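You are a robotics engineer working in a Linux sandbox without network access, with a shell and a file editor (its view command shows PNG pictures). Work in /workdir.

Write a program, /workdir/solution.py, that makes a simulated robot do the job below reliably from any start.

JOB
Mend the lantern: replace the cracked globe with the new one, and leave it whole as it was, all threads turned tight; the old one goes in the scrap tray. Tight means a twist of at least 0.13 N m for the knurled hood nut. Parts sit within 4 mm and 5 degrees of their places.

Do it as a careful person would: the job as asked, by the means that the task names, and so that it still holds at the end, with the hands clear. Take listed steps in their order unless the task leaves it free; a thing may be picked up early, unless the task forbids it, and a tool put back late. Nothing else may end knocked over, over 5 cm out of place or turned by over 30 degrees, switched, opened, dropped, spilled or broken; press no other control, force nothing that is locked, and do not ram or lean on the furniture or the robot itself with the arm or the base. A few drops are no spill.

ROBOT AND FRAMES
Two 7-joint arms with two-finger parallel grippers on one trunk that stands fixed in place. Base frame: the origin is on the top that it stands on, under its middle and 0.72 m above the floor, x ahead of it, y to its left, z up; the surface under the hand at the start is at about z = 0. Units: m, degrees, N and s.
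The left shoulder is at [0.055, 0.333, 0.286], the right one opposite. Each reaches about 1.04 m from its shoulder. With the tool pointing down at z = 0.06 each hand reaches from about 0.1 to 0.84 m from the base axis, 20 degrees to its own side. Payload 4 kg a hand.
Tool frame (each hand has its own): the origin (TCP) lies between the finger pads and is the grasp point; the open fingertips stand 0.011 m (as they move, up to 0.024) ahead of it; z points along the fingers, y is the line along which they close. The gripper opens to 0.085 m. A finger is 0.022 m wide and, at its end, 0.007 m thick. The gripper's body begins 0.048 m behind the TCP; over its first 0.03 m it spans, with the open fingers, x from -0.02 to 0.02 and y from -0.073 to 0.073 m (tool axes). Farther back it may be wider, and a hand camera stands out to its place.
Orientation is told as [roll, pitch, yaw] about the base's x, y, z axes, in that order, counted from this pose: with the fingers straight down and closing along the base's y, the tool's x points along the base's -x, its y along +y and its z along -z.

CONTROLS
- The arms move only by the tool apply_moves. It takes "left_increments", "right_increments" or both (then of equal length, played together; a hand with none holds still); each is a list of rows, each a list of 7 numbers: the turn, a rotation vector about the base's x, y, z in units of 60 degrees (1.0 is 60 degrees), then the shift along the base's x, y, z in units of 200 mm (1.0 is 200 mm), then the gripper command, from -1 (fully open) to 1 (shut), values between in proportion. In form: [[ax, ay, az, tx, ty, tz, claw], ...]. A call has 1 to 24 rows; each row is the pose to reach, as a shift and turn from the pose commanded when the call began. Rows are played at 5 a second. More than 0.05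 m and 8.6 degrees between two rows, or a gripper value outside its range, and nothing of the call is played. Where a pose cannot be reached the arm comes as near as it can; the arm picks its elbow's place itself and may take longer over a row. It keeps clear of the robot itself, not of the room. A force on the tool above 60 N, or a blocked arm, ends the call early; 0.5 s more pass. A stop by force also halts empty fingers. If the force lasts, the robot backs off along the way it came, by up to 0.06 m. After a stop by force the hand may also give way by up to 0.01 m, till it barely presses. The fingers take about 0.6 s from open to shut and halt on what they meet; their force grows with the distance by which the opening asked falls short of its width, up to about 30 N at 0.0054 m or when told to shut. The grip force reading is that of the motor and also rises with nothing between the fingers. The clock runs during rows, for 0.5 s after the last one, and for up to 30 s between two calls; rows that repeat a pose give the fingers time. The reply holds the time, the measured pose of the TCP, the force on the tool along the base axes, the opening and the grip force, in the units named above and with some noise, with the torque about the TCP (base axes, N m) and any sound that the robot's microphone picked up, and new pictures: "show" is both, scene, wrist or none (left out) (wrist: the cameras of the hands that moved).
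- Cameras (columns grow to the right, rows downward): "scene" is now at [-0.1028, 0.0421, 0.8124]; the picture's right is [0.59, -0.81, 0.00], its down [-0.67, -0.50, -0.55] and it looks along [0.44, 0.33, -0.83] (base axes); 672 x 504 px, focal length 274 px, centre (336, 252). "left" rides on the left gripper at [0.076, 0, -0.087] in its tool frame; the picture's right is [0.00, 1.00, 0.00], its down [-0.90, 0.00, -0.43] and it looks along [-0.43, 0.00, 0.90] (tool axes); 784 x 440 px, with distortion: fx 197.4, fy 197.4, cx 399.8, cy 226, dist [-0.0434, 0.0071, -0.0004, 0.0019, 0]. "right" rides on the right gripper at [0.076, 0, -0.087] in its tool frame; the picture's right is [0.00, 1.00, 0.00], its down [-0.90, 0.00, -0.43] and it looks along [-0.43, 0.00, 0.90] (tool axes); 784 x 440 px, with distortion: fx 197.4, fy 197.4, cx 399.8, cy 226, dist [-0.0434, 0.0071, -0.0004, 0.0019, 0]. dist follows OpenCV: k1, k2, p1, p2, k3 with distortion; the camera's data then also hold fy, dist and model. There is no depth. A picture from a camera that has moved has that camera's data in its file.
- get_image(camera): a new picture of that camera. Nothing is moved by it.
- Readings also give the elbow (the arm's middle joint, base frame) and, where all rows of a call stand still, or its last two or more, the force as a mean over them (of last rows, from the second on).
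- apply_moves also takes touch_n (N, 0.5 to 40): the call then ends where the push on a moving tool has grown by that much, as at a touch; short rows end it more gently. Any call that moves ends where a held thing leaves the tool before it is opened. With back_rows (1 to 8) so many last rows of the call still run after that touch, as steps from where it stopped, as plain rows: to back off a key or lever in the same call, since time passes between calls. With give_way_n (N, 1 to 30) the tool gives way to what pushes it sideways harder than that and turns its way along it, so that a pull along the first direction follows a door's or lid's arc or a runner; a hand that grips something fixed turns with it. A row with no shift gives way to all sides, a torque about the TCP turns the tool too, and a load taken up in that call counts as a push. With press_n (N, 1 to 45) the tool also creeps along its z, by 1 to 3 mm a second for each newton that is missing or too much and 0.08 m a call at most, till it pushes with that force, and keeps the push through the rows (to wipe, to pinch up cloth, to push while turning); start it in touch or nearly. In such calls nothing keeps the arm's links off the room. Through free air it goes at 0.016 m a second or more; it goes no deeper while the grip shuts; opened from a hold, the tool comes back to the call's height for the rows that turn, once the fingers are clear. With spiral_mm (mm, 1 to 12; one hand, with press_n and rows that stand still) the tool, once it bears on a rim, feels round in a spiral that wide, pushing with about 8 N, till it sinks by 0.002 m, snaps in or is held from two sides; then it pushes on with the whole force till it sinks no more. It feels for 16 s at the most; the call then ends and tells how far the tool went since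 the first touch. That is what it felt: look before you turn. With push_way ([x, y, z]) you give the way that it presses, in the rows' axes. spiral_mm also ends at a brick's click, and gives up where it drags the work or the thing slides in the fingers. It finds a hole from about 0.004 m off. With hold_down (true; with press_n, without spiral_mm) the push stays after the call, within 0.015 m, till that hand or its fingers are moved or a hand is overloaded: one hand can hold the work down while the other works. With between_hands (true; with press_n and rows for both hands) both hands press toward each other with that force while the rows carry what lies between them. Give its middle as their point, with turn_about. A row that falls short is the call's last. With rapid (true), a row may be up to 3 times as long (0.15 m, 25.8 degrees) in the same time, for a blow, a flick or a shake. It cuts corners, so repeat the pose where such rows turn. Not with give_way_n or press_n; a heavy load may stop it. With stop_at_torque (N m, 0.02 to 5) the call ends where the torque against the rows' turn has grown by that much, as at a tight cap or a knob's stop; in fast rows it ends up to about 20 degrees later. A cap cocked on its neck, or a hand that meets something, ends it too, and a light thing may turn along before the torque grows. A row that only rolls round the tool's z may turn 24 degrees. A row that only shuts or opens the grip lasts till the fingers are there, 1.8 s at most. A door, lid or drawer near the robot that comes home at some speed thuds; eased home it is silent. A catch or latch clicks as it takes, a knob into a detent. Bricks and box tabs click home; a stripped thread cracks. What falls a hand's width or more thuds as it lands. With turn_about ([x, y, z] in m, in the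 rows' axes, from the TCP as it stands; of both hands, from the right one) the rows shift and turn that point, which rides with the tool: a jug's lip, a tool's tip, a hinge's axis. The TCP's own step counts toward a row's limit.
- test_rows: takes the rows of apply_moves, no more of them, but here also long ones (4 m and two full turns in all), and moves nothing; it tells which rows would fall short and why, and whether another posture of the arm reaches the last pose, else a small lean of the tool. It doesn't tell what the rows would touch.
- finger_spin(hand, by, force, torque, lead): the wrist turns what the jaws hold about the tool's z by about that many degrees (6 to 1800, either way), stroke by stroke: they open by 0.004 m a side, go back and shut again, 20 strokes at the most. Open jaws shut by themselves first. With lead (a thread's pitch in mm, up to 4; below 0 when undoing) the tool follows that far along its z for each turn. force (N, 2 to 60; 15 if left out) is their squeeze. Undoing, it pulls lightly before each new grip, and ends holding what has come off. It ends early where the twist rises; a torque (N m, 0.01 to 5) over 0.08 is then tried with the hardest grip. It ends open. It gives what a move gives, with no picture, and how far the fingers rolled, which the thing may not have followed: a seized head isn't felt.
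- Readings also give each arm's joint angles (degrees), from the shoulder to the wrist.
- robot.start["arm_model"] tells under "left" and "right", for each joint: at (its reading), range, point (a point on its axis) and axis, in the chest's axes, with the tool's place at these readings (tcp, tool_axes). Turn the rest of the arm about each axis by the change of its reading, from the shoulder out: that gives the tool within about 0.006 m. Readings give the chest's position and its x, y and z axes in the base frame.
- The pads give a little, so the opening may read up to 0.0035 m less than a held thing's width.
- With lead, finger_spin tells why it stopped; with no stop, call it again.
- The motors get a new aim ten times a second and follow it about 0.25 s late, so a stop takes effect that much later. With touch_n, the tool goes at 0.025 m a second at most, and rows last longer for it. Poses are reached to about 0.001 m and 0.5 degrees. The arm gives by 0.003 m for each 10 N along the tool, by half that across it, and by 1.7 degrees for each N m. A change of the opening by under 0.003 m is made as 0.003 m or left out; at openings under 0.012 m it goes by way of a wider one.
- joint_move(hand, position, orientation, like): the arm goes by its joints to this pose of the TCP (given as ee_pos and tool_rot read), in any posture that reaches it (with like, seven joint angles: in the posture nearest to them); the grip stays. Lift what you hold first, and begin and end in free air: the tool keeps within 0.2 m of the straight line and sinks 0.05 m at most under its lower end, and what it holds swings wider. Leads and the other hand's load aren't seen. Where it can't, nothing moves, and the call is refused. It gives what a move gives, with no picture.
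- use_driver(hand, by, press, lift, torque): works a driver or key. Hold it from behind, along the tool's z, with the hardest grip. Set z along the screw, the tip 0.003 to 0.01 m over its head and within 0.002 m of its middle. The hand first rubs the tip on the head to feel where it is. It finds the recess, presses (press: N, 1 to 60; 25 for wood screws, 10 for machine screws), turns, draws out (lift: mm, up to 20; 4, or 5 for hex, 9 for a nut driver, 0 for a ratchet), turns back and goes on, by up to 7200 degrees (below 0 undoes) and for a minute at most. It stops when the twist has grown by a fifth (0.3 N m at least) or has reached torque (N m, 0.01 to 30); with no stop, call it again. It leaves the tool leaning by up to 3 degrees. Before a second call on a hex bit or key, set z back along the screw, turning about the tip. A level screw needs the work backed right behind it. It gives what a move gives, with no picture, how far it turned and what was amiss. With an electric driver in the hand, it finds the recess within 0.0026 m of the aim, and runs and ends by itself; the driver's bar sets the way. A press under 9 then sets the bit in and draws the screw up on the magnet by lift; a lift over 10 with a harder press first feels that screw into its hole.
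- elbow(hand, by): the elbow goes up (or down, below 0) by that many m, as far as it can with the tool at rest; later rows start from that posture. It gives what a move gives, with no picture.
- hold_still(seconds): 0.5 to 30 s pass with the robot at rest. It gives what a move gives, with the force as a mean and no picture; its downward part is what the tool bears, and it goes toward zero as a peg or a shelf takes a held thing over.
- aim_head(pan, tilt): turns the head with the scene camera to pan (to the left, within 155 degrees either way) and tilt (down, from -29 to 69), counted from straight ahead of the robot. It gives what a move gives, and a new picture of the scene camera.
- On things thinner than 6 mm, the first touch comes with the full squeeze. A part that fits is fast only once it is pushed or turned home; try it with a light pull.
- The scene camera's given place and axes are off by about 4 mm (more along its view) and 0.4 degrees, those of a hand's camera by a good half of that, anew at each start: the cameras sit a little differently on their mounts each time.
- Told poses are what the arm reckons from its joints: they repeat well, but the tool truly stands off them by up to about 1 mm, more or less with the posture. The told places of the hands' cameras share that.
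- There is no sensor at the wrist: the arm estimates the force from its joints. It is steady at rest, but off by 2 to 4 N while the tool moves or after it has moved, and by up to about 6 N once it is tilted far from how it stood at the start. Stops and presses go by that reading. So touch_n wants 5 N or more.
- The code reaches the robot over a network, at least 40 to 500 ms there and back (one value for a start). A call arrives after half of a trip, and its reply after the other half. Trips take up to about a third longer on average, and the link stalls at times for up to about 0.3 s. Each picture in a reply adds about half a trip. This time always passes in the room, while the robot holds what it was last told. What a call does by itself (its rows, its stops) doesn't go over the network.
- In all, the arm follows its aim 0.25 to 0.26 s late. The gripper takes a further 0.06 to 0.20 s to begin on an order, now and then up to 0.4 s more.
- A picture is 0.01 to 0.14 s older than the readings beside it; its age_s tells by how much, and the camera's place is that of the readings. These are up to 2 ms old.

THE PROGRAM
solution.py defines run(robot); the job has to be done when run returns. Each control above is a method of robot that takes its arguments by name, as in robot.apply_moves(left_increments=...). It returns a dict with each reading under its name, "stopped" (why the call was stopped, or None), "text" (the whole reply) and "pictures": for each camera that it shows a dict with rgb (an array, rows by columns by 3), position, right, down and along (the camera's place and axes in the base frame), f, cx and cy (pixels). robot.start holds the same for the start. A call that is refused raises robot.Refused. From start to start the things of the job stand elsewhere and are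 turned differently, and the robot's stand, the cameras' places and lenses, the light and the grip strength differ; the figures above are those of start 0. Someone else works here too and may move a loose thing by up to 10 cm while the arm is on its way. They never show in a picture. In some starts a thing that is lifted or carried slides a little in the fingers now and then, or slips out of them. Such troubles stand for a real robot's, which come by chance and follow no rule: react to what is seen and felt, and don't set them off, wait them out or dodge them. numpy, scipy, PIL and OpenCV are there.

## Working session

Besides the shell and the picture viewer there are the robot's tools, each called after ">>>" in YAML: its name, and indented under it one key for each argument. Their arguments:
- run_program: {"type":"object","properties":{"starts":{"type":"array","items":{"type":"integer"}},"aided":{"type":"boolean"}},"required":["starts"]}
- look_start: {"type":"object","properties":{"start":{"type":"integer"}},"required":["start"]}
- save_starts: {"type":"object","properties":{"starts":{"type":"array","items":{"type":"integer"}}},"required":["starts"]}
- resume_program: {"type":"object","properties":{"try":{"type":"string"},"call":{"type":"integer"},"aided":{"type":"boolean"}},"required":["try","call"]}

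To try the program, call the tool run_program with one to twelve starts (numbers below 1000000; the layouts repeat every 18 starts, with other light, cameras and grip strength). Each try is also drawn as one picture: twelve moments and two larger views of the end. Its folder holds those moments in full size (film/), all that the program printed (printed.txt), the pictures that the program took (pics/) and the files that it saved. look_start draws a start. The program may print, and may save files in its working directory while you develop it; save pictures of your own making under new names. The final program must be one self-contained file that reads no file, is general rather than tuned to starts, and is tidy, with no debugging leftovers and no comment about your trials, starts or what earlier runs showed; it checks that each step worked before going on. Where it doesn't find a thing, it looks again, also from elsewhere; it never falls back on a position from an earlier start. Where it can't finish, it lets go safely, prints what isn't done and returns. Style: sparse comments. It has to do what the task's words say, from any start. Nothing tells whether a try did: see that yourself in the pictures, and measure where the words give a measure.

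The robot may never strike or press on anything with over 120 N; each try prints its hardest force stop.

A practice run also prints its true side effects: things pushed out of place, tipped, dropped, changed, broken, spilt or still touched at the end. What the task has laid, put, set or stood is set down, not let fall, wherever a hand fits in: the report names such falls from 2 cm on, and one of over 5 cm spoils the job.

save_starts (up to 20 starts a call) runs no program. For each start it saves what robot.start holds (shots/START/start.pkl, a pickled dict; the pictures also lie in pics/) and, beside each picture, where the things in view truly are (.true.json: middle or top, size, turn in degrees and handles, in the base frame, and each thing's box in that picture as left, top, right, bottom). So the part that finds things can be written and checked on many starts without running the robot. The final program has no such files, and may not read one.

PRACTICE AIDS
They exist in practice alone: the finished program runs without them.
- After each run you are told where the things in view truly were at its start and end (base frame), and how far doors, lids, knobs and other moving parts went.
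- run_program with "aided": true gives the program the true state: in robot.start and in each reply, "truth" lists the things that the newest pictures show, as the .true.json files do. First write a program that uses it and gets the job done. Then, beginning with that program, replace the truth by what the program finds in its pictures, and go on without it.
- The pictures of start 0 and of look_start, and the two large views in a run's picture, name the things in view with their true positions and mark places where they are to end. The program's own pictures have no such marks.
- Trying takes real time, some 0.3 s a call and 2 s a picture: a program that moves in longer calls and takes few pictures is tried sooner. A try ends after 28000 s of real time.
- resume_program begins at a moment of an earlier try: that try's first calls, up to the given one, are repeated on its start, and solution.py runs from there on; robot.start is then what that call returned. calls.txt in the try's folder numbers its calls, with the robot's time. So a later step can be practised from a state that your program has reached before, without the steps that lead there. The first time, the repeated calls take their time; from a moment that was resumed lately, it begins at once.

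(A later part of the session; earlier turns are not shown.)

>>> run_program:
  starts: [436,437,438,439,440,441,442,443,444,445,446,447]

```text
start 436: the program ran to its end; ended at 795 s after 393 calls; force stops 0; side effects: none; picture: runs/053_start436/film.png
truly, at the start (base frame, m): globe middle [0.581, 0.36, 0.039], turned 144.0 degrees; globe guard middle [0.382, 0.212, 0.132], turned 45.0 degrees; lantern hood middle [0.382, 0.212, 0.195], turned 45.0 degrees; knurled hood nut middle [0.382, 0.212, 0.221], turned 45.0 degrees; cracked globe middle [0.382, 0.212, 0.129], turned 45.0 degrees; scrap top [0.184, -0.014, 0.004], turned 45.0 degrees; storm lantern middle [0.38, 0.21, 0.11], turned 45.0 degrees; lantern leaflet middle [0.407, 0.552, 0.133], turned 39.0 degrees
truly, at the end (base frame, m): globe middle [0.381, 0.212, 0.129], turned 120.0 degrees; globe guard middle [0.38, 0.214, 0.132], turned 47.0 degrees; lantern hood middle [0.381, 0.212, 0.195], turned 45.0 degrees; knurled hood nut middle [0.382, 0.212, 0.221], turned 31.0 degrees; cracked globe middle [0.185, -0.013, 0.043], turned -35.0 degrees; scrap top [0.184, -0.014, 0.004], turned 45.0 degrees; storm lantern middle [0.38, 0.21, 0.11], turned 45.0 degrees; lantern leaflet middle [0.407, 0.552, 0.133], turned 39.0 degrees
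The lantern is mended.

start 437: the program ran to its end; ended at 811 s after 391 calls; force stops 0; side effects: none; picture: runs/053_start437/film.png
truly, at the start (base frame, m): globe middle [0.181, 0.296, 0.039], turned -3.0 degrees; globe guard middle [0.12, 0.12, 0.132], turned 90.0 degrees; lantern hood middle [0.12, 0.12, 0.195], turned 90.0 degrees; knurled hood nut middle [0.12, 0.12, 0.221], turned 90.0 degrees; cracked globe middle [0.12, 0.12, 0.129], turned 90.0 degrees; scrap top [0.14, -0.18, 0.004], turned 90.0 degrees
truly, at the end (base frame, m): globe middle [0.121, 0.119, 0.129], turned -72.0 degrees; globe guard middle [0.121, 0.121, 0.132], turned 93.0 degrees; lantern hood middle [0.122, 0.12, 0.195], turned 89.0 degrees; knurled hood nut middle [0.121, 0.12, 0.221], turned -67.0 degrees; cracked globe middle [0.14, -0.18, 0.043], turned 113.0 degrees; scrap top [0.14, -0.18, 0.004], turned 90.0 degrees; storm lantern middle [0.121, 0.117, 0.11], turned 89.0 degrees; lantern leaflet middle [-0.123, 0.365, 0.133], turned 83.0 degrees
The lantern is mended.

start 438: the program ran to its end; ended at 879 s after 379 calls; force stops 0; side effects: none; picture: runs/053_start438/film.png
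truly, at the start (base frame, m): globe middle [0.482, 0.319, 0.039], turned -43.0 degrees; globe guard middle [0.382, 0.212, 0.132], turned 45.0 degrees; lantern hood middle [0.382, 0.212, 0.195], turned 45.0 degrees; knurled hood nut middle [0.382, 0.212, 0.221], turned 45.0 degrees; cracked globe middle [0.382, 0.212, 0.129], turned 45.0 degrees; scrap top [0.184, -0.014, 0.004], turned 45.0 degrees; lantern leaflet middle [0.295, 0.517, 0.133], turned 27.0 degrees; storm lantern middle [0.38, 0.21, 0.11], turned 45.0 degrees
truly, at the end (base frame, m): globe middle [0.382, 0.212, 0.129], turned -32.0 degrees; globe guard middle [0.382, 0.213, 0.132], turned 46.0 degrees; lantern hood middle [0.382, 0.212, 0.195], turned 45.0 degrees; knurled hood nut middle [0.381, 0.212, 0.221], turned -85.0 degrees; cracked globe middle [0.183, -0.013, 0.043], turned -35.0 degrees; scrap top [0.184, -0.014, 0.004], turned 45.0 degrees; storm lantern middle [0.38, 0.21, 0.11], turned 45.0 degrees; lantern leaflet middle [0.295, 0.517, 0.133], turned 27.0 degrees
The lantern is mended.

start 439: the program ran to its end; ended at 827 s after 387 calls; force stops 0; side effects: none; picture: runs/053_start439/film.png
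truly, at the start (base frame, m): globe middle [0.105, 0.122, 0.039], turned 74.0 degrees; globe guard middle [0.255, 0.354, 0.132], turned -135.0 degrees; lantern hood middle [0.255, 0.354, 0.195], turned -135.0 degrees; knurled hood nut middle [0.255, 0.354, 0.221], turned -135.0 degrees; cracked globe middle [0.255, 0.354, 0.129], turned -135.0 degrees; scrap top [0.453, 0.58, 0.004], turned -135.0 degrees; lantern leaflet middle [0.407, 0.115, 0.133], turned -138.0 degrees; storm lantern middle [0.256, 0.355, 0.11], turned -135.0 degrees; scrap tray middle [0.453, 0.58, 0.015], turned -135.0 degrees
truly, at the end (base frame, m): globe middle [0.255, 0.354, 0.129], turned 158.0 degrees; globe guard middle [0.253, 0.352, 0.132], turned -136.0 degrees; lantern hood middle [0.256, 0.353, 0.195], turned -134.0 degrees; knurled hood nut middle [0.255, 0.353, 0.221], turned 92.0 degrees; cracked globe middle [0.452, 0.579, 0.043], turned -129.0 degrees; scrap top [0.453, 0.58, 0.004], turned -135.0 degrees; storm lantern middle [0.257, 0.355, 0.11], turned -135.0 degrees; lantern leaflet middle [0.407, 0.115, 0.133], turned -138.0 degrees
The lantern is mended.

start 440: the program ran to its end; ended at 763 s after 388 calls; force stops 0; side effects: none; picture: runs/053_start440/film.png
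truly, at the start (base frame, m): globe middle [0.194, 0.154, 0.039], turned 111.0 degrees; globe guard middle [0.212, -0.042, 0.132], turned 135.0 degrees; lantern hood middle [0.212, -0.042, 0.195], turned 135.0 degrees; knurled hood nut middle [0.212, -0.042, 0.221], turned 135.0 degrees; cracked globe middle [0.212, -0.042, 0.129], turned 135.0 degrees; scrap top [0.438, -0.241, 0.004], turned 135.0 degrees; storm lantern middle [0.214, -0.044, 0.11], turned 135.0 degrees
truly, at the end (base frame, m): globe middle [0.211, -0.043, 0.129], turned 88.0 degrees; globe guard middle [0.21, -0.043, 0.132], turned 132.0 degrees; lantern hood middle [0.212, -0.043, 0.195], turned 133.0 degrees; knurled hood nut middle [0.211, -0.043, 0.221], turned -2.0 degrees; cracked globe middle [0.438, -0.239, 0.043], turned 116.0 degrees; scrap top [0.438, -0.241, 0.004], turned 135.0 degrees; storm lantern middle [0.213, -0.045, 0.11], turned 135.0 degrees
The lantern is mended.

start 441: the program ran to its end; ended at 792 s after 382 calls; force stops 0; side effects: none; picture: runs/053_start441/film.png
truly, at the start (base frame, m): globe middle [0.201, 0.166, 0.039], turned -116.0 degrees; globe guard middle [0.212, -0.042, 0.132], turned 135.0 degrees; lantern hood middle [0.212, -0.042, 0.195], turned 135.0 degrees; knurled hood nut middle [0.212, -0.042, 0.221], turned 135.0 degrees; cracked globe middle [0.212, -0.042, 0.129], turned 135.0 degrees; scrap top [0.438, -0.241, 0.004], turned 135.0 degrees; storm lantern middle [0.214, -0.044, 0.11], turned 135.0 degrees; scrap tray middle [0.438, -0.241, 0.015], turned 135.0 degrees
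truly, at the end (base frame, m): globe middle [0.212, -0.043, 0.129], turned -137.0 degrees; globe guard middle [0.212, -0.043, 0.132], turned 132.0 degrees; lantern hood middle [0.212, -0.043, 0.195], turned 136.0 degrees; knurled hood nut middle [0.212, -0.043, 0.221], turned -1.0 degrees; cracked globe middle [0.438, -0.242, 0.043], turned 114.0 degrees; scrap top [0.438, -0.241, 0.004], turned 135.0 degrees; storm lantern middle [0.214, -0.044, 0.11], turned 134.0 degrees
The lantern is mended.

start 442: the program ran to its end; ended at 889 s after 385 calls; force stops 0; side effects: none; picture: runs/053_start442/film.png
truly, at the start (base frame, m): globe middle [0.463, 0.301, 0.039], turned 56.0 degrees; globe guard middle [0.311, 0.141, 0.132], turned 45.0 degrees; lantern hood middle [0.311, 0.141, 0.195], turned 45.0 degrees; knurled hood nut middle [0.311, 0.141, 0.221], turned 45.0 degrees; cracked globe middle [0.311, 0.141, 0.129], turned 45.0 degrees; scrap top [0.113, -0.085, 0.004], turned 45.0 degrees; storm lantern middle [0.309, 0.14, 0.11], turned 45.0 degrees; lantern leaflet middle [0.353, 0.543, 0.133], turned 54.0 degrees; scrap tray middle [0.113, -0.085, 0.015], turned 45.0 degrees
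truly, at the end (base frame, m): globe middle [0.311, 0.142, 0.129], turned 2.0 degrees; globe guard middle [0.312, 0.142, 0.132], turned 42.0 degrees; lantern hood middle [0.312, 0.141, 0.195], turned 39.0 degrees; knurled hood nut middle [0.311, 0.141, 0.221], turned -179.0 degrees; cracked globe middle [0.113, -0.084, 0.043], turned -21.0 degrees; scrap top [0.113, -0.085, 0.004], turned 45.0 degrees; storm lantern middle [0.309, 0.139, 0.11], turned 44.0 degrees
The lantern is mended.

start 443: the program ran to its end; ended at 784 s after 374 calls; force stops 0; side effects: none; picture: runs/053_start443/film.png
truly, at the start (base frame, m): globe middle [0.125, 0.147, 0.039], turned 74.0 degrees; globe guard middle [0.255, 0.283, 0.132], turned -135.0 degrees; lantern hood middle [0.255, 0.283, 0.195], turned -135.0 degrees; knurled hood nut middle [0.255, 0.283, 0.221], turned -135.0 degrees; cracked globe middle [0.255, 0.283, 0.129], turned -135.0 degrees; scrap top [0.453, 0.509, 0.004], turned -135.0 degrees; lantern leaflet middle [0.341, -0.003, 0.133], turned -120.0 degrees; scrap tray middle [0.453, 0.509, 0.015], turned -135.0 degrees; storm lantern middle [0.256, 0.285, 0.11], turned -135.0 degrees
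truly, at the end (base frame, m): globe middle [0.256, 0.283, 0.129], turned 130.0 degrees; globe guard middle [0.255, 0.282, 0.132], turned -135.0 degrees; lantern hood middle [0.256, 0.283, 0.195], turned -133.0 degrees; knurled hood nut middle [0.255, 0.282, 0.221], turned -144.0 degrees; cracked globe middle [0.452, 0.507, 0.043], turned -108.0 degrees; scrap top [0.453, 0.509, 0.004], turned -135.0 degrees; storm lantern middle [0.257, 0.284, 0.11], turned -135.0 degrees; lantern leaflet middle [0.341, -0.003, 0.133], turned -120.0 degrees
The lantern is mended.

start 444: the program ran to its end; ended at 844 s after 379 calls; force stops 0; side effects: none; picture: runs/053_start444/film.png
truly, at the start (base frame, m): globe middle [0.514, 0.321, 0.039], turned -109.0 degrees; globe guard middle [0.311, 0.142, 0.132], turned 45.0 degrees; lantern hood middle [0.311, 0.142, 0.195], turned 45.0 degrees; knurled hood nut middle [0.311, 0.142, 0.221], turned 45.0 degrees; cracked globe middle [0.311, 0.142, 0.129], turned 45.0 degrees; scrap top [0.113, -0.085, 0.004], turned 45.0 degrees; lantern leaflet middle [0.284, 0.541, 0.133], turned 36.0 degrees; storm lantern middle [0.309, 0.14, 0.11], turned 45.0 degrees
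truly, at the end (base frame, m): globe middle [0.312, 0.141, 0.129], turned -166.0 degrees; globe guard middle [0.313, 0.142, 0.132], turned 44.0 degrees; lantern hood middle [0.312, 0.141, 0.195], turned 43.0 degrees; knurled hood nut middle [0.311, 0.142, 0.221], turned 56.0 degrees; cracked globe middle [0.112, -0.086, 0.043], turned -20.0 degrees; scrap top [0.113, -0.085, 0.004], turned 45.0 degrees; storm lantern middle [0.309, 0.14, 0.11], turned 44.0 degrees
The lantern is mended.

start 445: the program ran to its end; ended at 831 s after 386 calls; force stops 0; side effects: none; picture: runs/053_start445/film.png
truly, at the start (base frame, m): globe middle [0.478, 0.337, 0.039], turned 114.0 degrees; globe guard middle [0.382, 0.212, 0.132], turned 45.0 degrees; lantern hood middle [0.382, 0.212, 0.195], turned 45.0 degrees; knurled hood nut middle [0.382, 0.212, 0.221], turned 45.0 degrees; cracked globe middle [0.382, 0.212, 0.129], turned 45.0 degrees; scrap top [0.184, -0.014, 0.004], turned 45.0 degrees; storm lantern middle [0.38, 0.21, 0.11], turned 45.0 degrees; lantern leaflet middle [0.28, 0.576, 0.133], turned 46.0 degrees; scrap tray middle [0.184, -0.014, 0.015], turned 45.0 degrees
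truly, at the end (base frame, m): globe middle [0.383, 0.211, 0.129], turned 112.0 degrees; globe guard middle [0.382, 0.213, 0.132], turned 44.0 degrees; lantern hood middle [0.383, 0.211, 0.195], turned 43.0 degrees; knurled hood nut middle [0.383, 0.212, 0.221], turned -112.0 degrees; cracked globe middle [0.183, -0.015, 0.043], turned -36.0 degrees; scrap top [0.184, -0.014, 0.004], turned 45.0 degrees; storm lantern middle [0.381, 0.21, 0.11], turned 43.0 degrees
The lantern is mended.

start 446: the program ran to its end; ended at 844 s after 389 calls; force stops 0; side effects: none; picture: runs/053_start446/film.png
truly, at the start (base frame, m): globe middle [0.123, 0.169, 0.039], turned -58.0 degrees; globe guard middle [0.255, 0.283, 0.132], turned -135.0 degrees; lantern hood middle [0.255, 0.283, 0.195], turned -135.0 degrees; knurled hood nut middle [0.255, 0.283, 0.221], turned -135.0 degrees; cracked globe middle [0.255, 0.283, 0.129], turned -135.0 degrees; scrap top [0.453, 0.509, 0.004], turned -135.0 degrees; lantern leaflet middle [0.364, -0.035, 0.133], turned -126.0 degrees; storm lantern middle [0.256, 0.285, 0.11], turned -135.0 degrees
truly, at the end (base frame, m): globe middle [0.255, 0.283, 0.129], turned -4.0 degrees; globe guard middle [0.254, 0.283, 0.132], turned -137.0 degrees; lantern hood middle [0.255, 0.283, 0.195], turned -135.0 degrees; knurled hood nut middle [0.255, 0.283, 0.221], turned 82.0 degrees; cracked globe middle [0.452, 0.507, 0.043], turned -107.0 degrees; scrap top [0.453, 0.509, 0.004], turned -135.0 degrees; storm lantern middle [0.257, 0.284, 0.11], turned -135.0 degrees; lantern leaflet middle [0.364, -0.035, 0.133], turned -126.0 degrees
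The lantern is mended.

start 447: the program ran to its end; ended at 850 s after 369 calls; force stops 0; side effects: none; picture: runs/053_start447/film.png
truly, at the start (base frame, m): globe middle [0.506, 0.205, 0.039], turned -22.0 degrees; globe guard middle [0.311, 0.142, 0.132], turned 45.0 degrees; lantern hood middle [0.311, 0.142, 0.195], turned 45.0 degrees; knurled hood nut middle [0.311, 0.142, 0.221], turned 45.0 degrees; cracked globe middle [0.311, 0.142, 0.129], turned 45.0 degrees; scrap top [0.113, -0.085, 0.004], turned 45.0 degrees; storm lantern middle [0.309, 0.14, 0.11], turned 45.0 degrees
truly, at the end (base frame, m): globe middle [0.311, 0.142, 0.129], turned -54.0 degrees; globe guard middle [0.312, 0.141, 0.132], turned 43.0 degrees; lantern hood middle [0.311, 0.142, 0.195], turned 43.0 degrees; knurled hood nut middle [0.311, 0.142, 0.221], turned -88.0 degrees; cracked globe middle [0.113, -0.085, 0.043], turned -21.0 degrees; scrap top [0.113, -0.085, 0.004], turned 45.0 degrees; storm lantern middle [0.309, 0.14, 0.11], turned 45.0 degrees
The lantern is mended.
```

View /workdir/runs/053_start439/film.png

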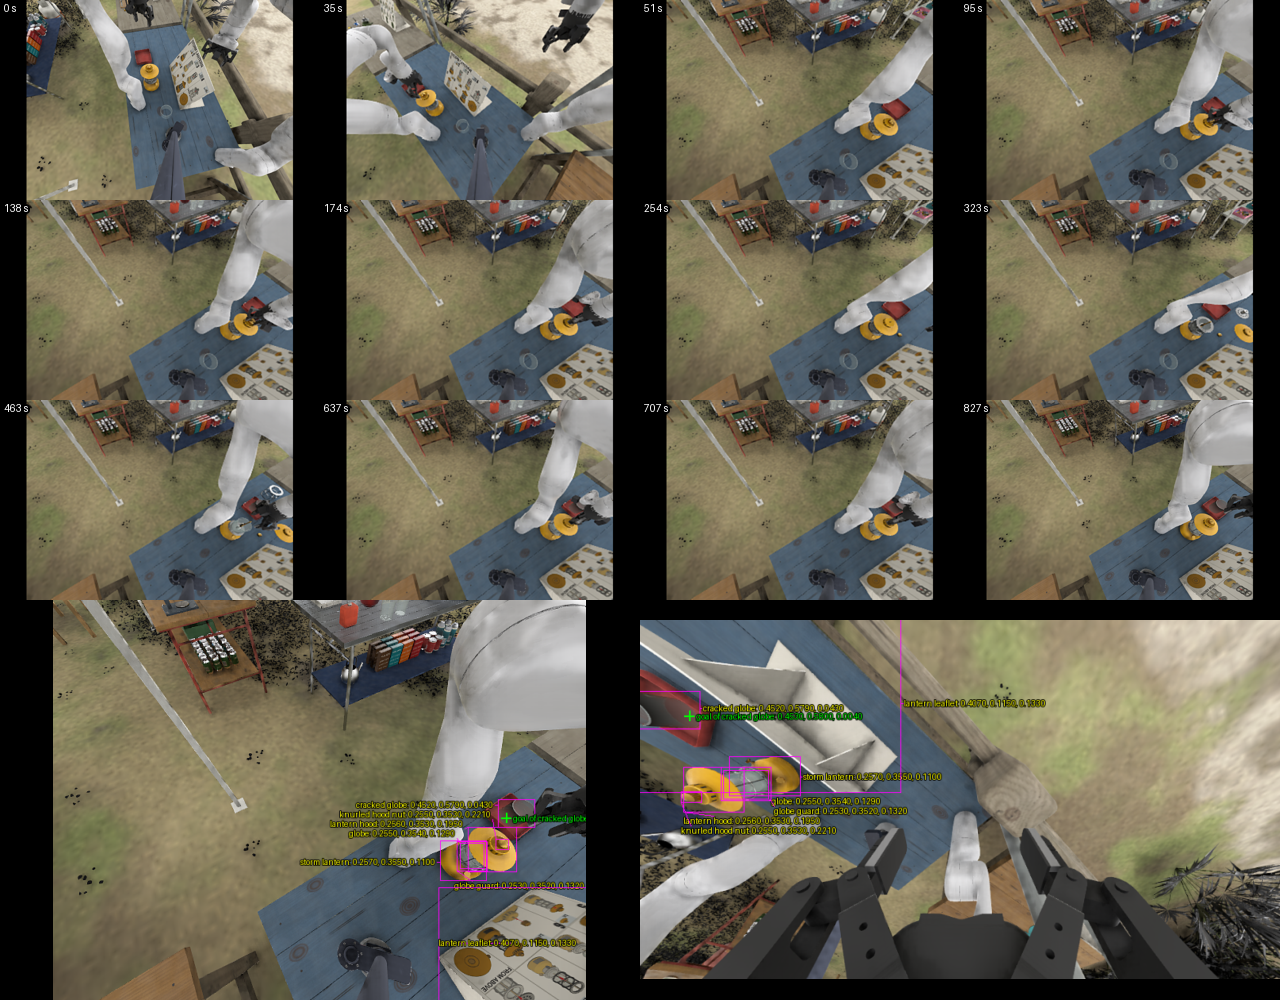

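```bash
cd /workdir; cat runs/053_start*/printed.txt | sort | uniq -c
```

```text
     12 The lantern is mended.
```

>>> run_program:
  starts: [448,449,450,451,452,453,454,455,456,457,458,459]

```text
start 448: the program ran to its end; ended at 804 s after 380 calls; force stops 0; side effects: none; picture: runs/054_start448/film.png
truly, at the start (base frame, m): globe middle [0.463, 0.192, 0.039], turned -117.0 degrees; globe guard middle [0.311, 0.142, 0.132], turned 45.0 degrees; lantern hood middle [0.311, 0.142, 0.195], turned 45.0 degrees; knurled hood nut middle [0.311, 0.142, 0.221], turned 45.0 degrees; cracked globe middle [0.311, 0.142, 0.129], turned 45.0 degrees; scrap top [0.113, -0.085, 0.004], turned 45.0 degrees; storm lantern middle [0.309, 0.14, 0.11], turned 45.0 degrees; lantern leaflet middle [0.313, 0.582, 0.133], turned 51.0 degrees
truly, at the end (base frame, m): globe middle [0.312, 0.142, 0.129], turned -105.0 degrees; globe guard middle [0.311, 0.143, 0.132], turned 43.0 degrees; lantern hood middle [0.311, 0.142, 0.195], turned 42.0 degrees; knurled hood nut middle [0.311, 0.142, 0.221], turned -101.0 degrees; cracked globe middle [0.114, -0.084, 0.043], turned -22.0 degrees; scrap top [0.113, -0.085, 0.004], turned 45.0 degrees; storm lantern middle [0.309, 0.14, 0.11], turned 43.0 degrees
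The lantern is mended.

start 449: the program ran to its end; ended at 786 s after 381 calls; force stops 0; side effects: none; picture: runs/054_start449/film.png
truly, at the start (base frame, m): globe middle [0.028, 0.15, 0.039], turned -144.0 degrees; globe guard middle [0.255, 0.283, 0.132], turned -135.0 degrees; lantern hood middle [0.255, 0.283, 0.195], turned -135.0 degrees; knurled hood nut middle [0.255, 0.283, 0.221], turned -135.0 degrees; cracked globe middle [0.255, 0.283, 0.129], turned -135.0 degrees; scrap top [0.453, 0.509, 0.004], turned -135.0 degrees; lantern leaflet middle [0.3, 0.005, 0.133], turned -122.0 degrees; scrap tray middle [0.453, 0.509, 0.015], turned -135.0 degrees
truly, at the end (base frame, m): globe middle [0.255, 0.281, 0.129], turned -107.0 degrees; globe guard middle [0.255, 0.281, 0.132], turned -135.0 degrees; lantern hood middle [0.255, 0.282, 0.195], turned -136.0 degrees; knurled hood nut middle [0.255, 0.281, 0.221], turned 65.0 degrees; cracked globe middle [0.453, 0.507, 0.043], turned -108.0 degrees; scrap top [0.453, 0.509, 0.004], turned -135.0 degrees; storm lantern middle [0.257, 0.283, 0.11], turned -136.0 degrees; lantern leaflet middle [0.3, 0.005, 0.133], turned -122.0 degrees
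The lantern is mended.

start 450: the program ran to its end; ended at 798 s after 383 calls; force stops 0; side effects: none; picture: runs/054_start450/film.png
truly, at the start (base frame, m): globe middle [0.153, 0.187, 0.039], turned 76.0 degrees; globe guard middle [0.255, 0.283, 0.132], turned -135.0 degrees; lantern hood middle [0.255, 0.283, 0.195], turned -135.0 degrees; knurled hood nut middle [0.255, 0.283, 0.221], turned -135.0 degrees; cracked globe middle [0.255, 0.283, 0.129], turned -135.0 degrees; scrap top [0.453, 0.509, 0.004], turned -135.0 degrees; lantern leaflet middle [0.37, 0.014, 0.133], turned -133.0 degrees; storm lantern middle [0.256, 0.285, 0.11], turned -135.0 degrees
truly, at the end (base frame, m): globe middle [0.255, 0.282, 0.129], turned 159.0 degrees; globe guard middle [0.253, 0.282, 0.132], turned -138.0 degrees; lantern hood middle [0.255, 0.282, 0.195], turned -131.0 degrees; knurled hood nut middle [0.255, 0.283, 0.221], turned 81.0 degrees; cracked globe middle [0.45, 0.506, 0.043], turned -109.0 degrees; scrap top [0.453, 0.509, 0.004], turned -135.0 degrees; storm lantern middle [0.256, 0.284, 0.11], turned -135.0 degrees; lantern leaflet middle [0.37, 0.014, 0.133], turned -133.0 degrees
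The lantern is mended.

start 451: the program ran to its end; ended at 803 s after 381 calls; force stops 0; side effects: none; picture: runs/054_start451/film.png
truly, at the start (base frame, m): globe middle [0.493, 0.244, 0.039], turned 142.0 degrees; globe guard middle [0.311, 0.141, 0.132], turned 45.0 degrees; lantern hood middle [0.311, 0.141, 0.195], turned 45.0 degrees; knurled hood nut middle [0.311, 0.141, 0.221], turned 45.0 degrees; cracked globe middle [0.311, 0.141, 0.129], turned 45.0 degrees; scrap top [0.113, -0.085, 0.004], turned 45.0 degrees; storm lantern middle [0.309, 0.14, 0.11], turned 45.0 degrees
truly, at the end (base frame, m): globe middle [0.312, 0.142, 0.129], turned 99.0 degrees; globe guard middle [0.31, 0.142, 0.132], turned 39.0 degrees; lantern hood middle [0.312, 0.141, 0.195], turned 41.0 degrees; knurled hood nut middle [0.311, 0.142, 0.221], turned 36.0 degrees; cracked globe middle [0.115, -0.084, 0.043], turned -21.0 degrees; scrap top [0.113, -0.085, 0.004], turned 45.0 degrees; storm lantern middle [0.309, 0.14, 0.11], turned 45.0 degrees
The lantern is mended.

start 452: the program ran to its end; ended at 945 s after 436 calls; force stops 0; side effects: none; picture: runs/054_start452/film.png
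truly, at the start (base frame, m): globe middle [0.431, 0.263, 0.039], turned -17.0 degrees; globe guard middle [0.311, 0.141, 0.132], turned 45.0 degrees; lantern hood middle [0.311, 0.141, 0.195], turned 45.0 degrees; knurled hood nut middle [0.311, 0.141, 0.221], turned 45.0 degrees; cracked globe middle [0.311, 0.141, 0.129], turned 45.0 degrees; scrap top [0.113, -0.085, 0.004], turned 45.0 degrees; lantern leaflet middle [0.363, 0.551, 0.133], turned 39.0 degrees; storm lantern middle [0.309, 0.14, 0.11], turned 45.0 degrees
truly, at the end (base frame, m): globe middle [0.31, 0.14, 0.129], turned -13.0 degrees; globe guard middle [0.309, 0.139, 0.132], turned 42.0 degrees; lantern hood middle [0.31, 0.14, 0.195], turned 44.0 degrees; knurled hood nut middle [0.31, 0.14, 0.221], turned 5.0 degrees; cracked globe middle [0.114, -0.084, 0.043], turned -21.0 degrees; scrap top [0.113, -0.085, 0.004], turned 45.0 degrees; storm lantern middle [0.308, 0.139, 0.11], turned 45.0 degrees
Setback: the globe guard slipped out of the hand.
Setback: the globe guard slipped out of the hand.
The lantern is mended.

start 453: the program ran to its end; ended at 877 s after 409 calls; force stops 0; side effects: none; picture: runs/054_start453/film.png
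truly, at the start (base frame, m): globe middle [0.153, 0.168, 0.039], turned 96.0 degrees; globe guard middle [0.255, 0.283, 0.132], turned -135.0 degrees; lantern hood middle [0.255, 0.283, 0.195], turned -135.0 degrees; knurled hood nut middle [0.255, 0.283, 0.221], turned -135.0 degrees; cracked globe middle [0.255, 0.283, 0.129], turned -135.0 degrees; scrap top [0.453, 0.509, 0.004], turned -135.0 degrees; lantern leaflet middle [0.396, -0.018, 0.133], turned -126.0 degrees; scrap tray middle [0.453, 0.509, 0.015], turned -135.0 degrees; storm lantern middle [0.256, 0.285, 0.11], turned -135.0 degrees
truly, at the end (base frame, m): globe middle [0.255, 0.282, 0.129], turned 152.0 degrees; globe guard middle [0.256, 0.282, 0.132], turned -136.0 degrees; lantern hood middle [0.255, 0.282, 0.195], turned -135.0 degrees; knurled hood nut middle [0.255, 0.282, 0.221], turned 80.0 degrees; cracked globe middle [0.451, 0.509, 0.043], turned -109.0 degrees; scrap top [0.453, 0.509, 0.004], turned -135.0 degrees; storm lantern middle [0.257, 0.284, 0.11], turned -135.0 degrees; lantern leaflet middle [0.396, -0.018, 0.133], turned -126.0 degrees
Setback: the cracked globe slipped out of the hand.
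The lantern is mended.

start 454: the program ran to its end; ended at 763 s after 383 calls; force stops 0; side effects: none; picture: runs/054_start454/film.png
truly, at the start (base frame, m): globe middle [0.581, 0.36, 0.039], turned 144.0 degrees; globe guard middle [0.382, 0.212, 0.132], turned 45.0 degrees; lantern hood middle [0.382, 0.212, 0.195], turned 45.0 degrees; knurled hood nut middle [0.382, 0.212, 0.221], turned 45.0 degrees; cracked globe middle [0.382, 0.212, 0.129], turned 45.0 degrees; scrap top [0.184, -0.014, 0.004], turned 45.0 degrees; lantern leaflet middle [0.407, 0.552, 0.133], turned 39.0 degrees; storm lantern middle [0.38, 0.21, 0.11], turned 45.0 degrees
truly, at the end (base frame, m): globe middle [0.381, 0.212, 0.129], turned 121.0 degrees; globe guard middle [0.381, 0.213, 0.132], turned 46.0 degrees; lantern hood middle [0.382, 0.212, 0.195], turned 45.0 degrees; knurled hood nut middle [0.382, 0.212, 0.221], turned -106.0 degrees; cracked globe middle [0.183, -0.013, 0.043], turned -35.0 degrees; scrap top [0.184, -0.014, 0.004], turned 45.0 degrees; storm lantern middle [0.38, 0.21, 0.11], turned 45.0 degrees; lantern leaflet middle [0.407, 0.552, 0.133], turned 39.0 degrees
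The lantern is mended.

start 455: the program ran to its end; ended at 842 s after 390 calls; force stops 0; side effects: none; picture: runs/054_start455/film.png
truly, at the start (base frame, m): globe middle [0.181, 0.296, 0.039], turned -3.0 degrees; globe guard middle [0.12, 0.12, 0.132], turned 90.0 degrees; lantern hood middle [0.12, 0.12, 0.195], turned 90.0 degrees; knurled hood nut middle [0.12, 0.12, 0.221], turned 90.0 degrees; cracked globe middle [0.12, 0.12, 0.129], turned 90.0 degrees; scrap top [0.14, -0.18, 0.004], turned 90.0 degrees
truly, at the end (base frame, m): globe middle [0.12, 0.121, 0.129], turned -52.0 degrees; globe guard middle [0.12, 0.121, 0.132], turned 93.0 degrees; lantern hood middle [0.12, 0.121, 0.195], turned 90.0 degrees; knurled hood nut middle [0.12, 0.12, 0.221], turned -38.0 degrees; cracked globe middle [0.142, -0.178, 0.043], turned 113.0 degrees; scrap top [0.14, -0.18, 0.004], turned 90.0 degrees; storm lantern middle [0.12, 0.118, 0.11], turned 90.0 degrees; lantern leaflet middle [-0.123, 0.365, 0.133], turned 83.0 degrees
The lantern is mended.

start 456: the program ran to its end; ended at 878 s after 375 calls; force stops 0; side effects: none; picture: runs/054_start456/film.png
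truly, at the start (base frame, m): globe middle [0.482, 0.319, 0.039], turned -43.0 degrees; globe guard middle [0.382, 0.212, 0.132], turned 45.0 degrees; lantern hood middle [0.382, 0.212, 0.195], turned 45.0 degrees; knurled hood nut middle [0.382, 0.212, 0.221], turned 45.0 degrees; cracked globe middle [0.382, 0.212, 0.129], turned 45.0 degrees; scrap top [0.184, -0.014, 0.004], turned 45.0 degrees; storm lantern middle [0.38, 0.21, 0.11], turned 45.0 degrees; lantern leaflet middle [0.295, 0.517, 0.133], turned 27.0 degrees; scrap tray middle [0.184, -0.014, 0.015], turned 45.0 degrees
truly, at the end (base frame, m): globe middle [0.381, 0.213, 0.129], turned -22.0 degrees; globe guard middle [0.381, 0.212, 0.132], turned 46.0 degrees; lantern hood middle [0.381, 0.212, 0.195], turned 54.0 degrees; knurled hood nut middle [0.381, 0.212, 0.221], turned -105.0 degrees; cracked globe middle [0.184, -0.014, 0.043], turned -35.0 degrees; scrap top [0.184, -0.014, 0.004], turned 45.0 degrees; storm lantern middle [0.38, 0.21, 0.11], turned 45.0 degrees; lantern leaflet middle [0.295, 0.517, 0.133], turned 27.0 degrees
The lantern is mended.

start 457: the program ran to its end; ended at 753 s after 380 calls; force stops 0; side effects: none; picture: runs/054_start457/film.png
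truly, at the start (base frame, m): globe middle [0.105, 0.122, 0.039], turned 74.0 degrees; globe guard middle [0.255, 0.354, 0.132], turned -135.0 degrees; lantern hood middle [0.255, 0.354, 0.195], turned -135.0 degrees; knurled hood nut middle [0.255, 0.354, 0.221], turned -135.0 degrees; cracked globe middle [0.255, 0.354, 0.129], turned -135.0 degrees; scrap top [0.453, 0.58, 0.004], turned -135.0 degrees; lantern leaflet middle [0.407, 0.115, 0.133], turned -138.0 degrees; storm lantern middle [0.256, 0.355, 0.11], turned -135.0 degrees
truly, at the end (base frame, m): globe middle [0.256, 0.354, 0.129], turned 158.0 degrees; globe guard middle [0.255, 0.353, 0.132], turned -134.0 degrees; lantern hood middle [0.255, 0.355, 0.195], turned -135.0 degrees; knurled hood nut middle [0.255, 0.354, 0.221], turned 42.0 degrees; cracked globe middle [0.451, 0.579, 0.043], turned -131.0 degrees; scrap top [0.453, 0.58, 0.004], turned -135.0 degrees; storm lantern middle [0.257, 0.356, 0.11], turned -135.0 degrees; lantern leaflet middle [0.407, 0.115, 0.133], turned -138.0 degrees
The lantern is mended.

start 458: the program ran to its end; ended at 933 s after 414 calls; force stops 0; side effects: none; picture: runs/054_start458/film.png
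truly, at the start (base frame, m): globe middle [0.194, 0.154, 0.039], turned 111.0 degrees; globe guard middle [0.212, -0.042, 0.132], turned 135.0 degrees; lantern hood middle [0.212, -0.042, 0.195], turned 135.0 degrees; knurled hood nut middle [0.212, -0.042, 0.221], turned 135.0 degrees; cracked globe middle [0.212, -0.042, 0.129], turned 135.0 degrees; scrap top [0.438, -0.24, 0.004], turned 135.0 degrees; scrap tray middle [0.438, -0.24, 0.015], turned 135.0 degrees
truly, at the end (base frame, m): globe middle [0.212, -0.042, 0.129], turned 88.0 degrees; globe guard middle [0.212, -0.044, 0.132], turned 133.0 degrees; lantern hood middle [0.212, -0.043, 0.195], turned 136.0 degrees; knurled hood nut middle [0.212, -0.043, 0.221], turned 8.0 degrees; cracked globe middle [0.437, -0.242, 0.043], turned 111.0 degrees; scrap top [0.438, -0.24, 0.004], turned 135.0 degrees; storm lantern middle [0.214, -0.045, 0.11], turned 135.0 degrees
Setback: the cracked globe slipped out of the hand.
The lantern is mended.

start 459: the program ran to its end; ended at 822 s after 376 calls; force stops 0; side effects: none; picture: runs/054_start459/film.png
truly, at the start (base frame, m): globe middle [0.201, 0.166, 0.039], turned -116.0 degrees; globe guard middle [0.212, -0.042, 0.132], turned 135.0 degrees; lantern hood middle [0.212, -0.042, 0.195], turned 135.0 degrees; knurled hood nut middle [0.212, -0.042, 0.221], turned 135.0 degrees; cracked globe middle [0.212, -0.042, 0.129], turned 135.0 degrees; scrap top [0.438, -0.24, 0.004], turned 135.0 degrees; storm lantern middle [0.214, -0.044, 0.11], turned 135.0 degrees
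truly, at the end (base frame, m): globe middle [0.213, -0.044, 0.129], turned -137.0 degrees; globe guard middle [0.214, -0.043, 0.132], turned 133.0 degrees; lantern hood middle [0.213, -0.043, 0.195], turned 136.0 degrees; knurled hood nut middle [0.213, -0.043, 0.221], turned -2.0 degrees; cracked globe middle [0.437, -0.24, 0.043], turned 116.0 degrees; scrap top [0.438, -0.24, 0.004], turned 135.0 degrees; storm lantern middle [0.214, -0.045, 0.11], turned 135.0 degrees
The lantern is mended.
```

```bash
cd /workdir; cmp solution.py solution_v12.py && cmp solution.py runs/054_start452/solution.py && cmp solution.py runs/053_start436/solution.py && echo "identical to the tested file"; python -m py_compile solution.py && wc -l solution.py; echo "file access / debug:"; grep -nE "\bopen\(|pickle|truth|np\.load|imread|imwrite|TODO" solution.py; echo "prints:"; grep -n "print(" solution.py; echo "comments about trials:"; grep -niE "#.*(start [0-9]|run [0-9]|trial|earlier)" solution.py; cat runs/05[34]_start*/printed.txt | sort | uniq -c
```

```text
identical to the tested file
1842 solution.py
file access / debug:
prints:
1814:            print(f'Setback: {setbacks[-1]}.')
1837:        print('The lantern is mended.')
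1839:        print(f'Stopped, because {trouble}. Not done: {", ".join(words for _, _, words in steps)}.')
comments about trials:
      2 Setback: the cracked globe slipped out of the hand.
      2 Setback: the globe guard slipped out of the hand.
     24 The lantern is mended.
```

View /workdir/runs/054_start452/film.png

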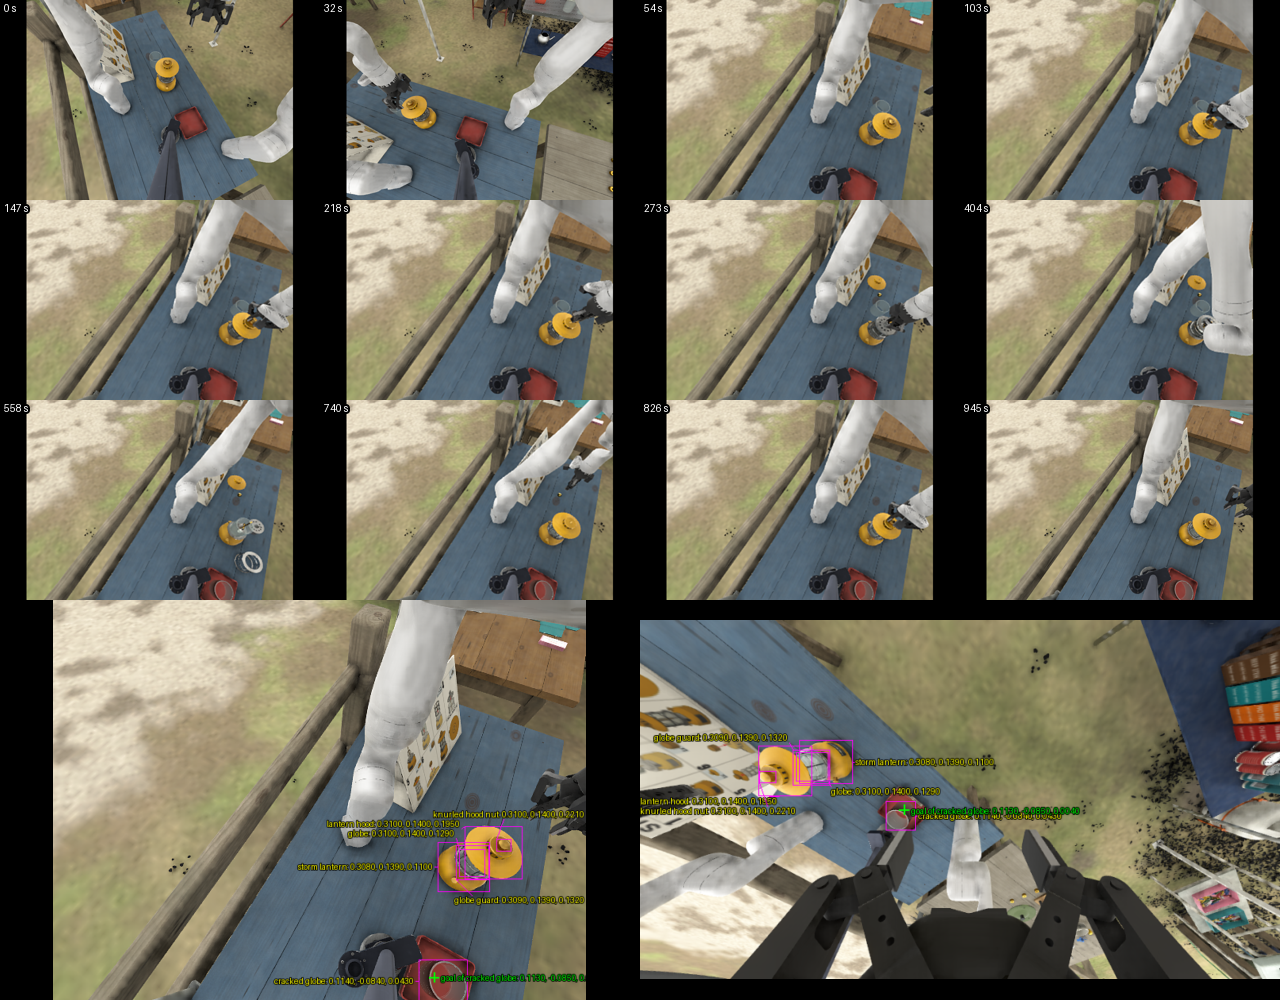

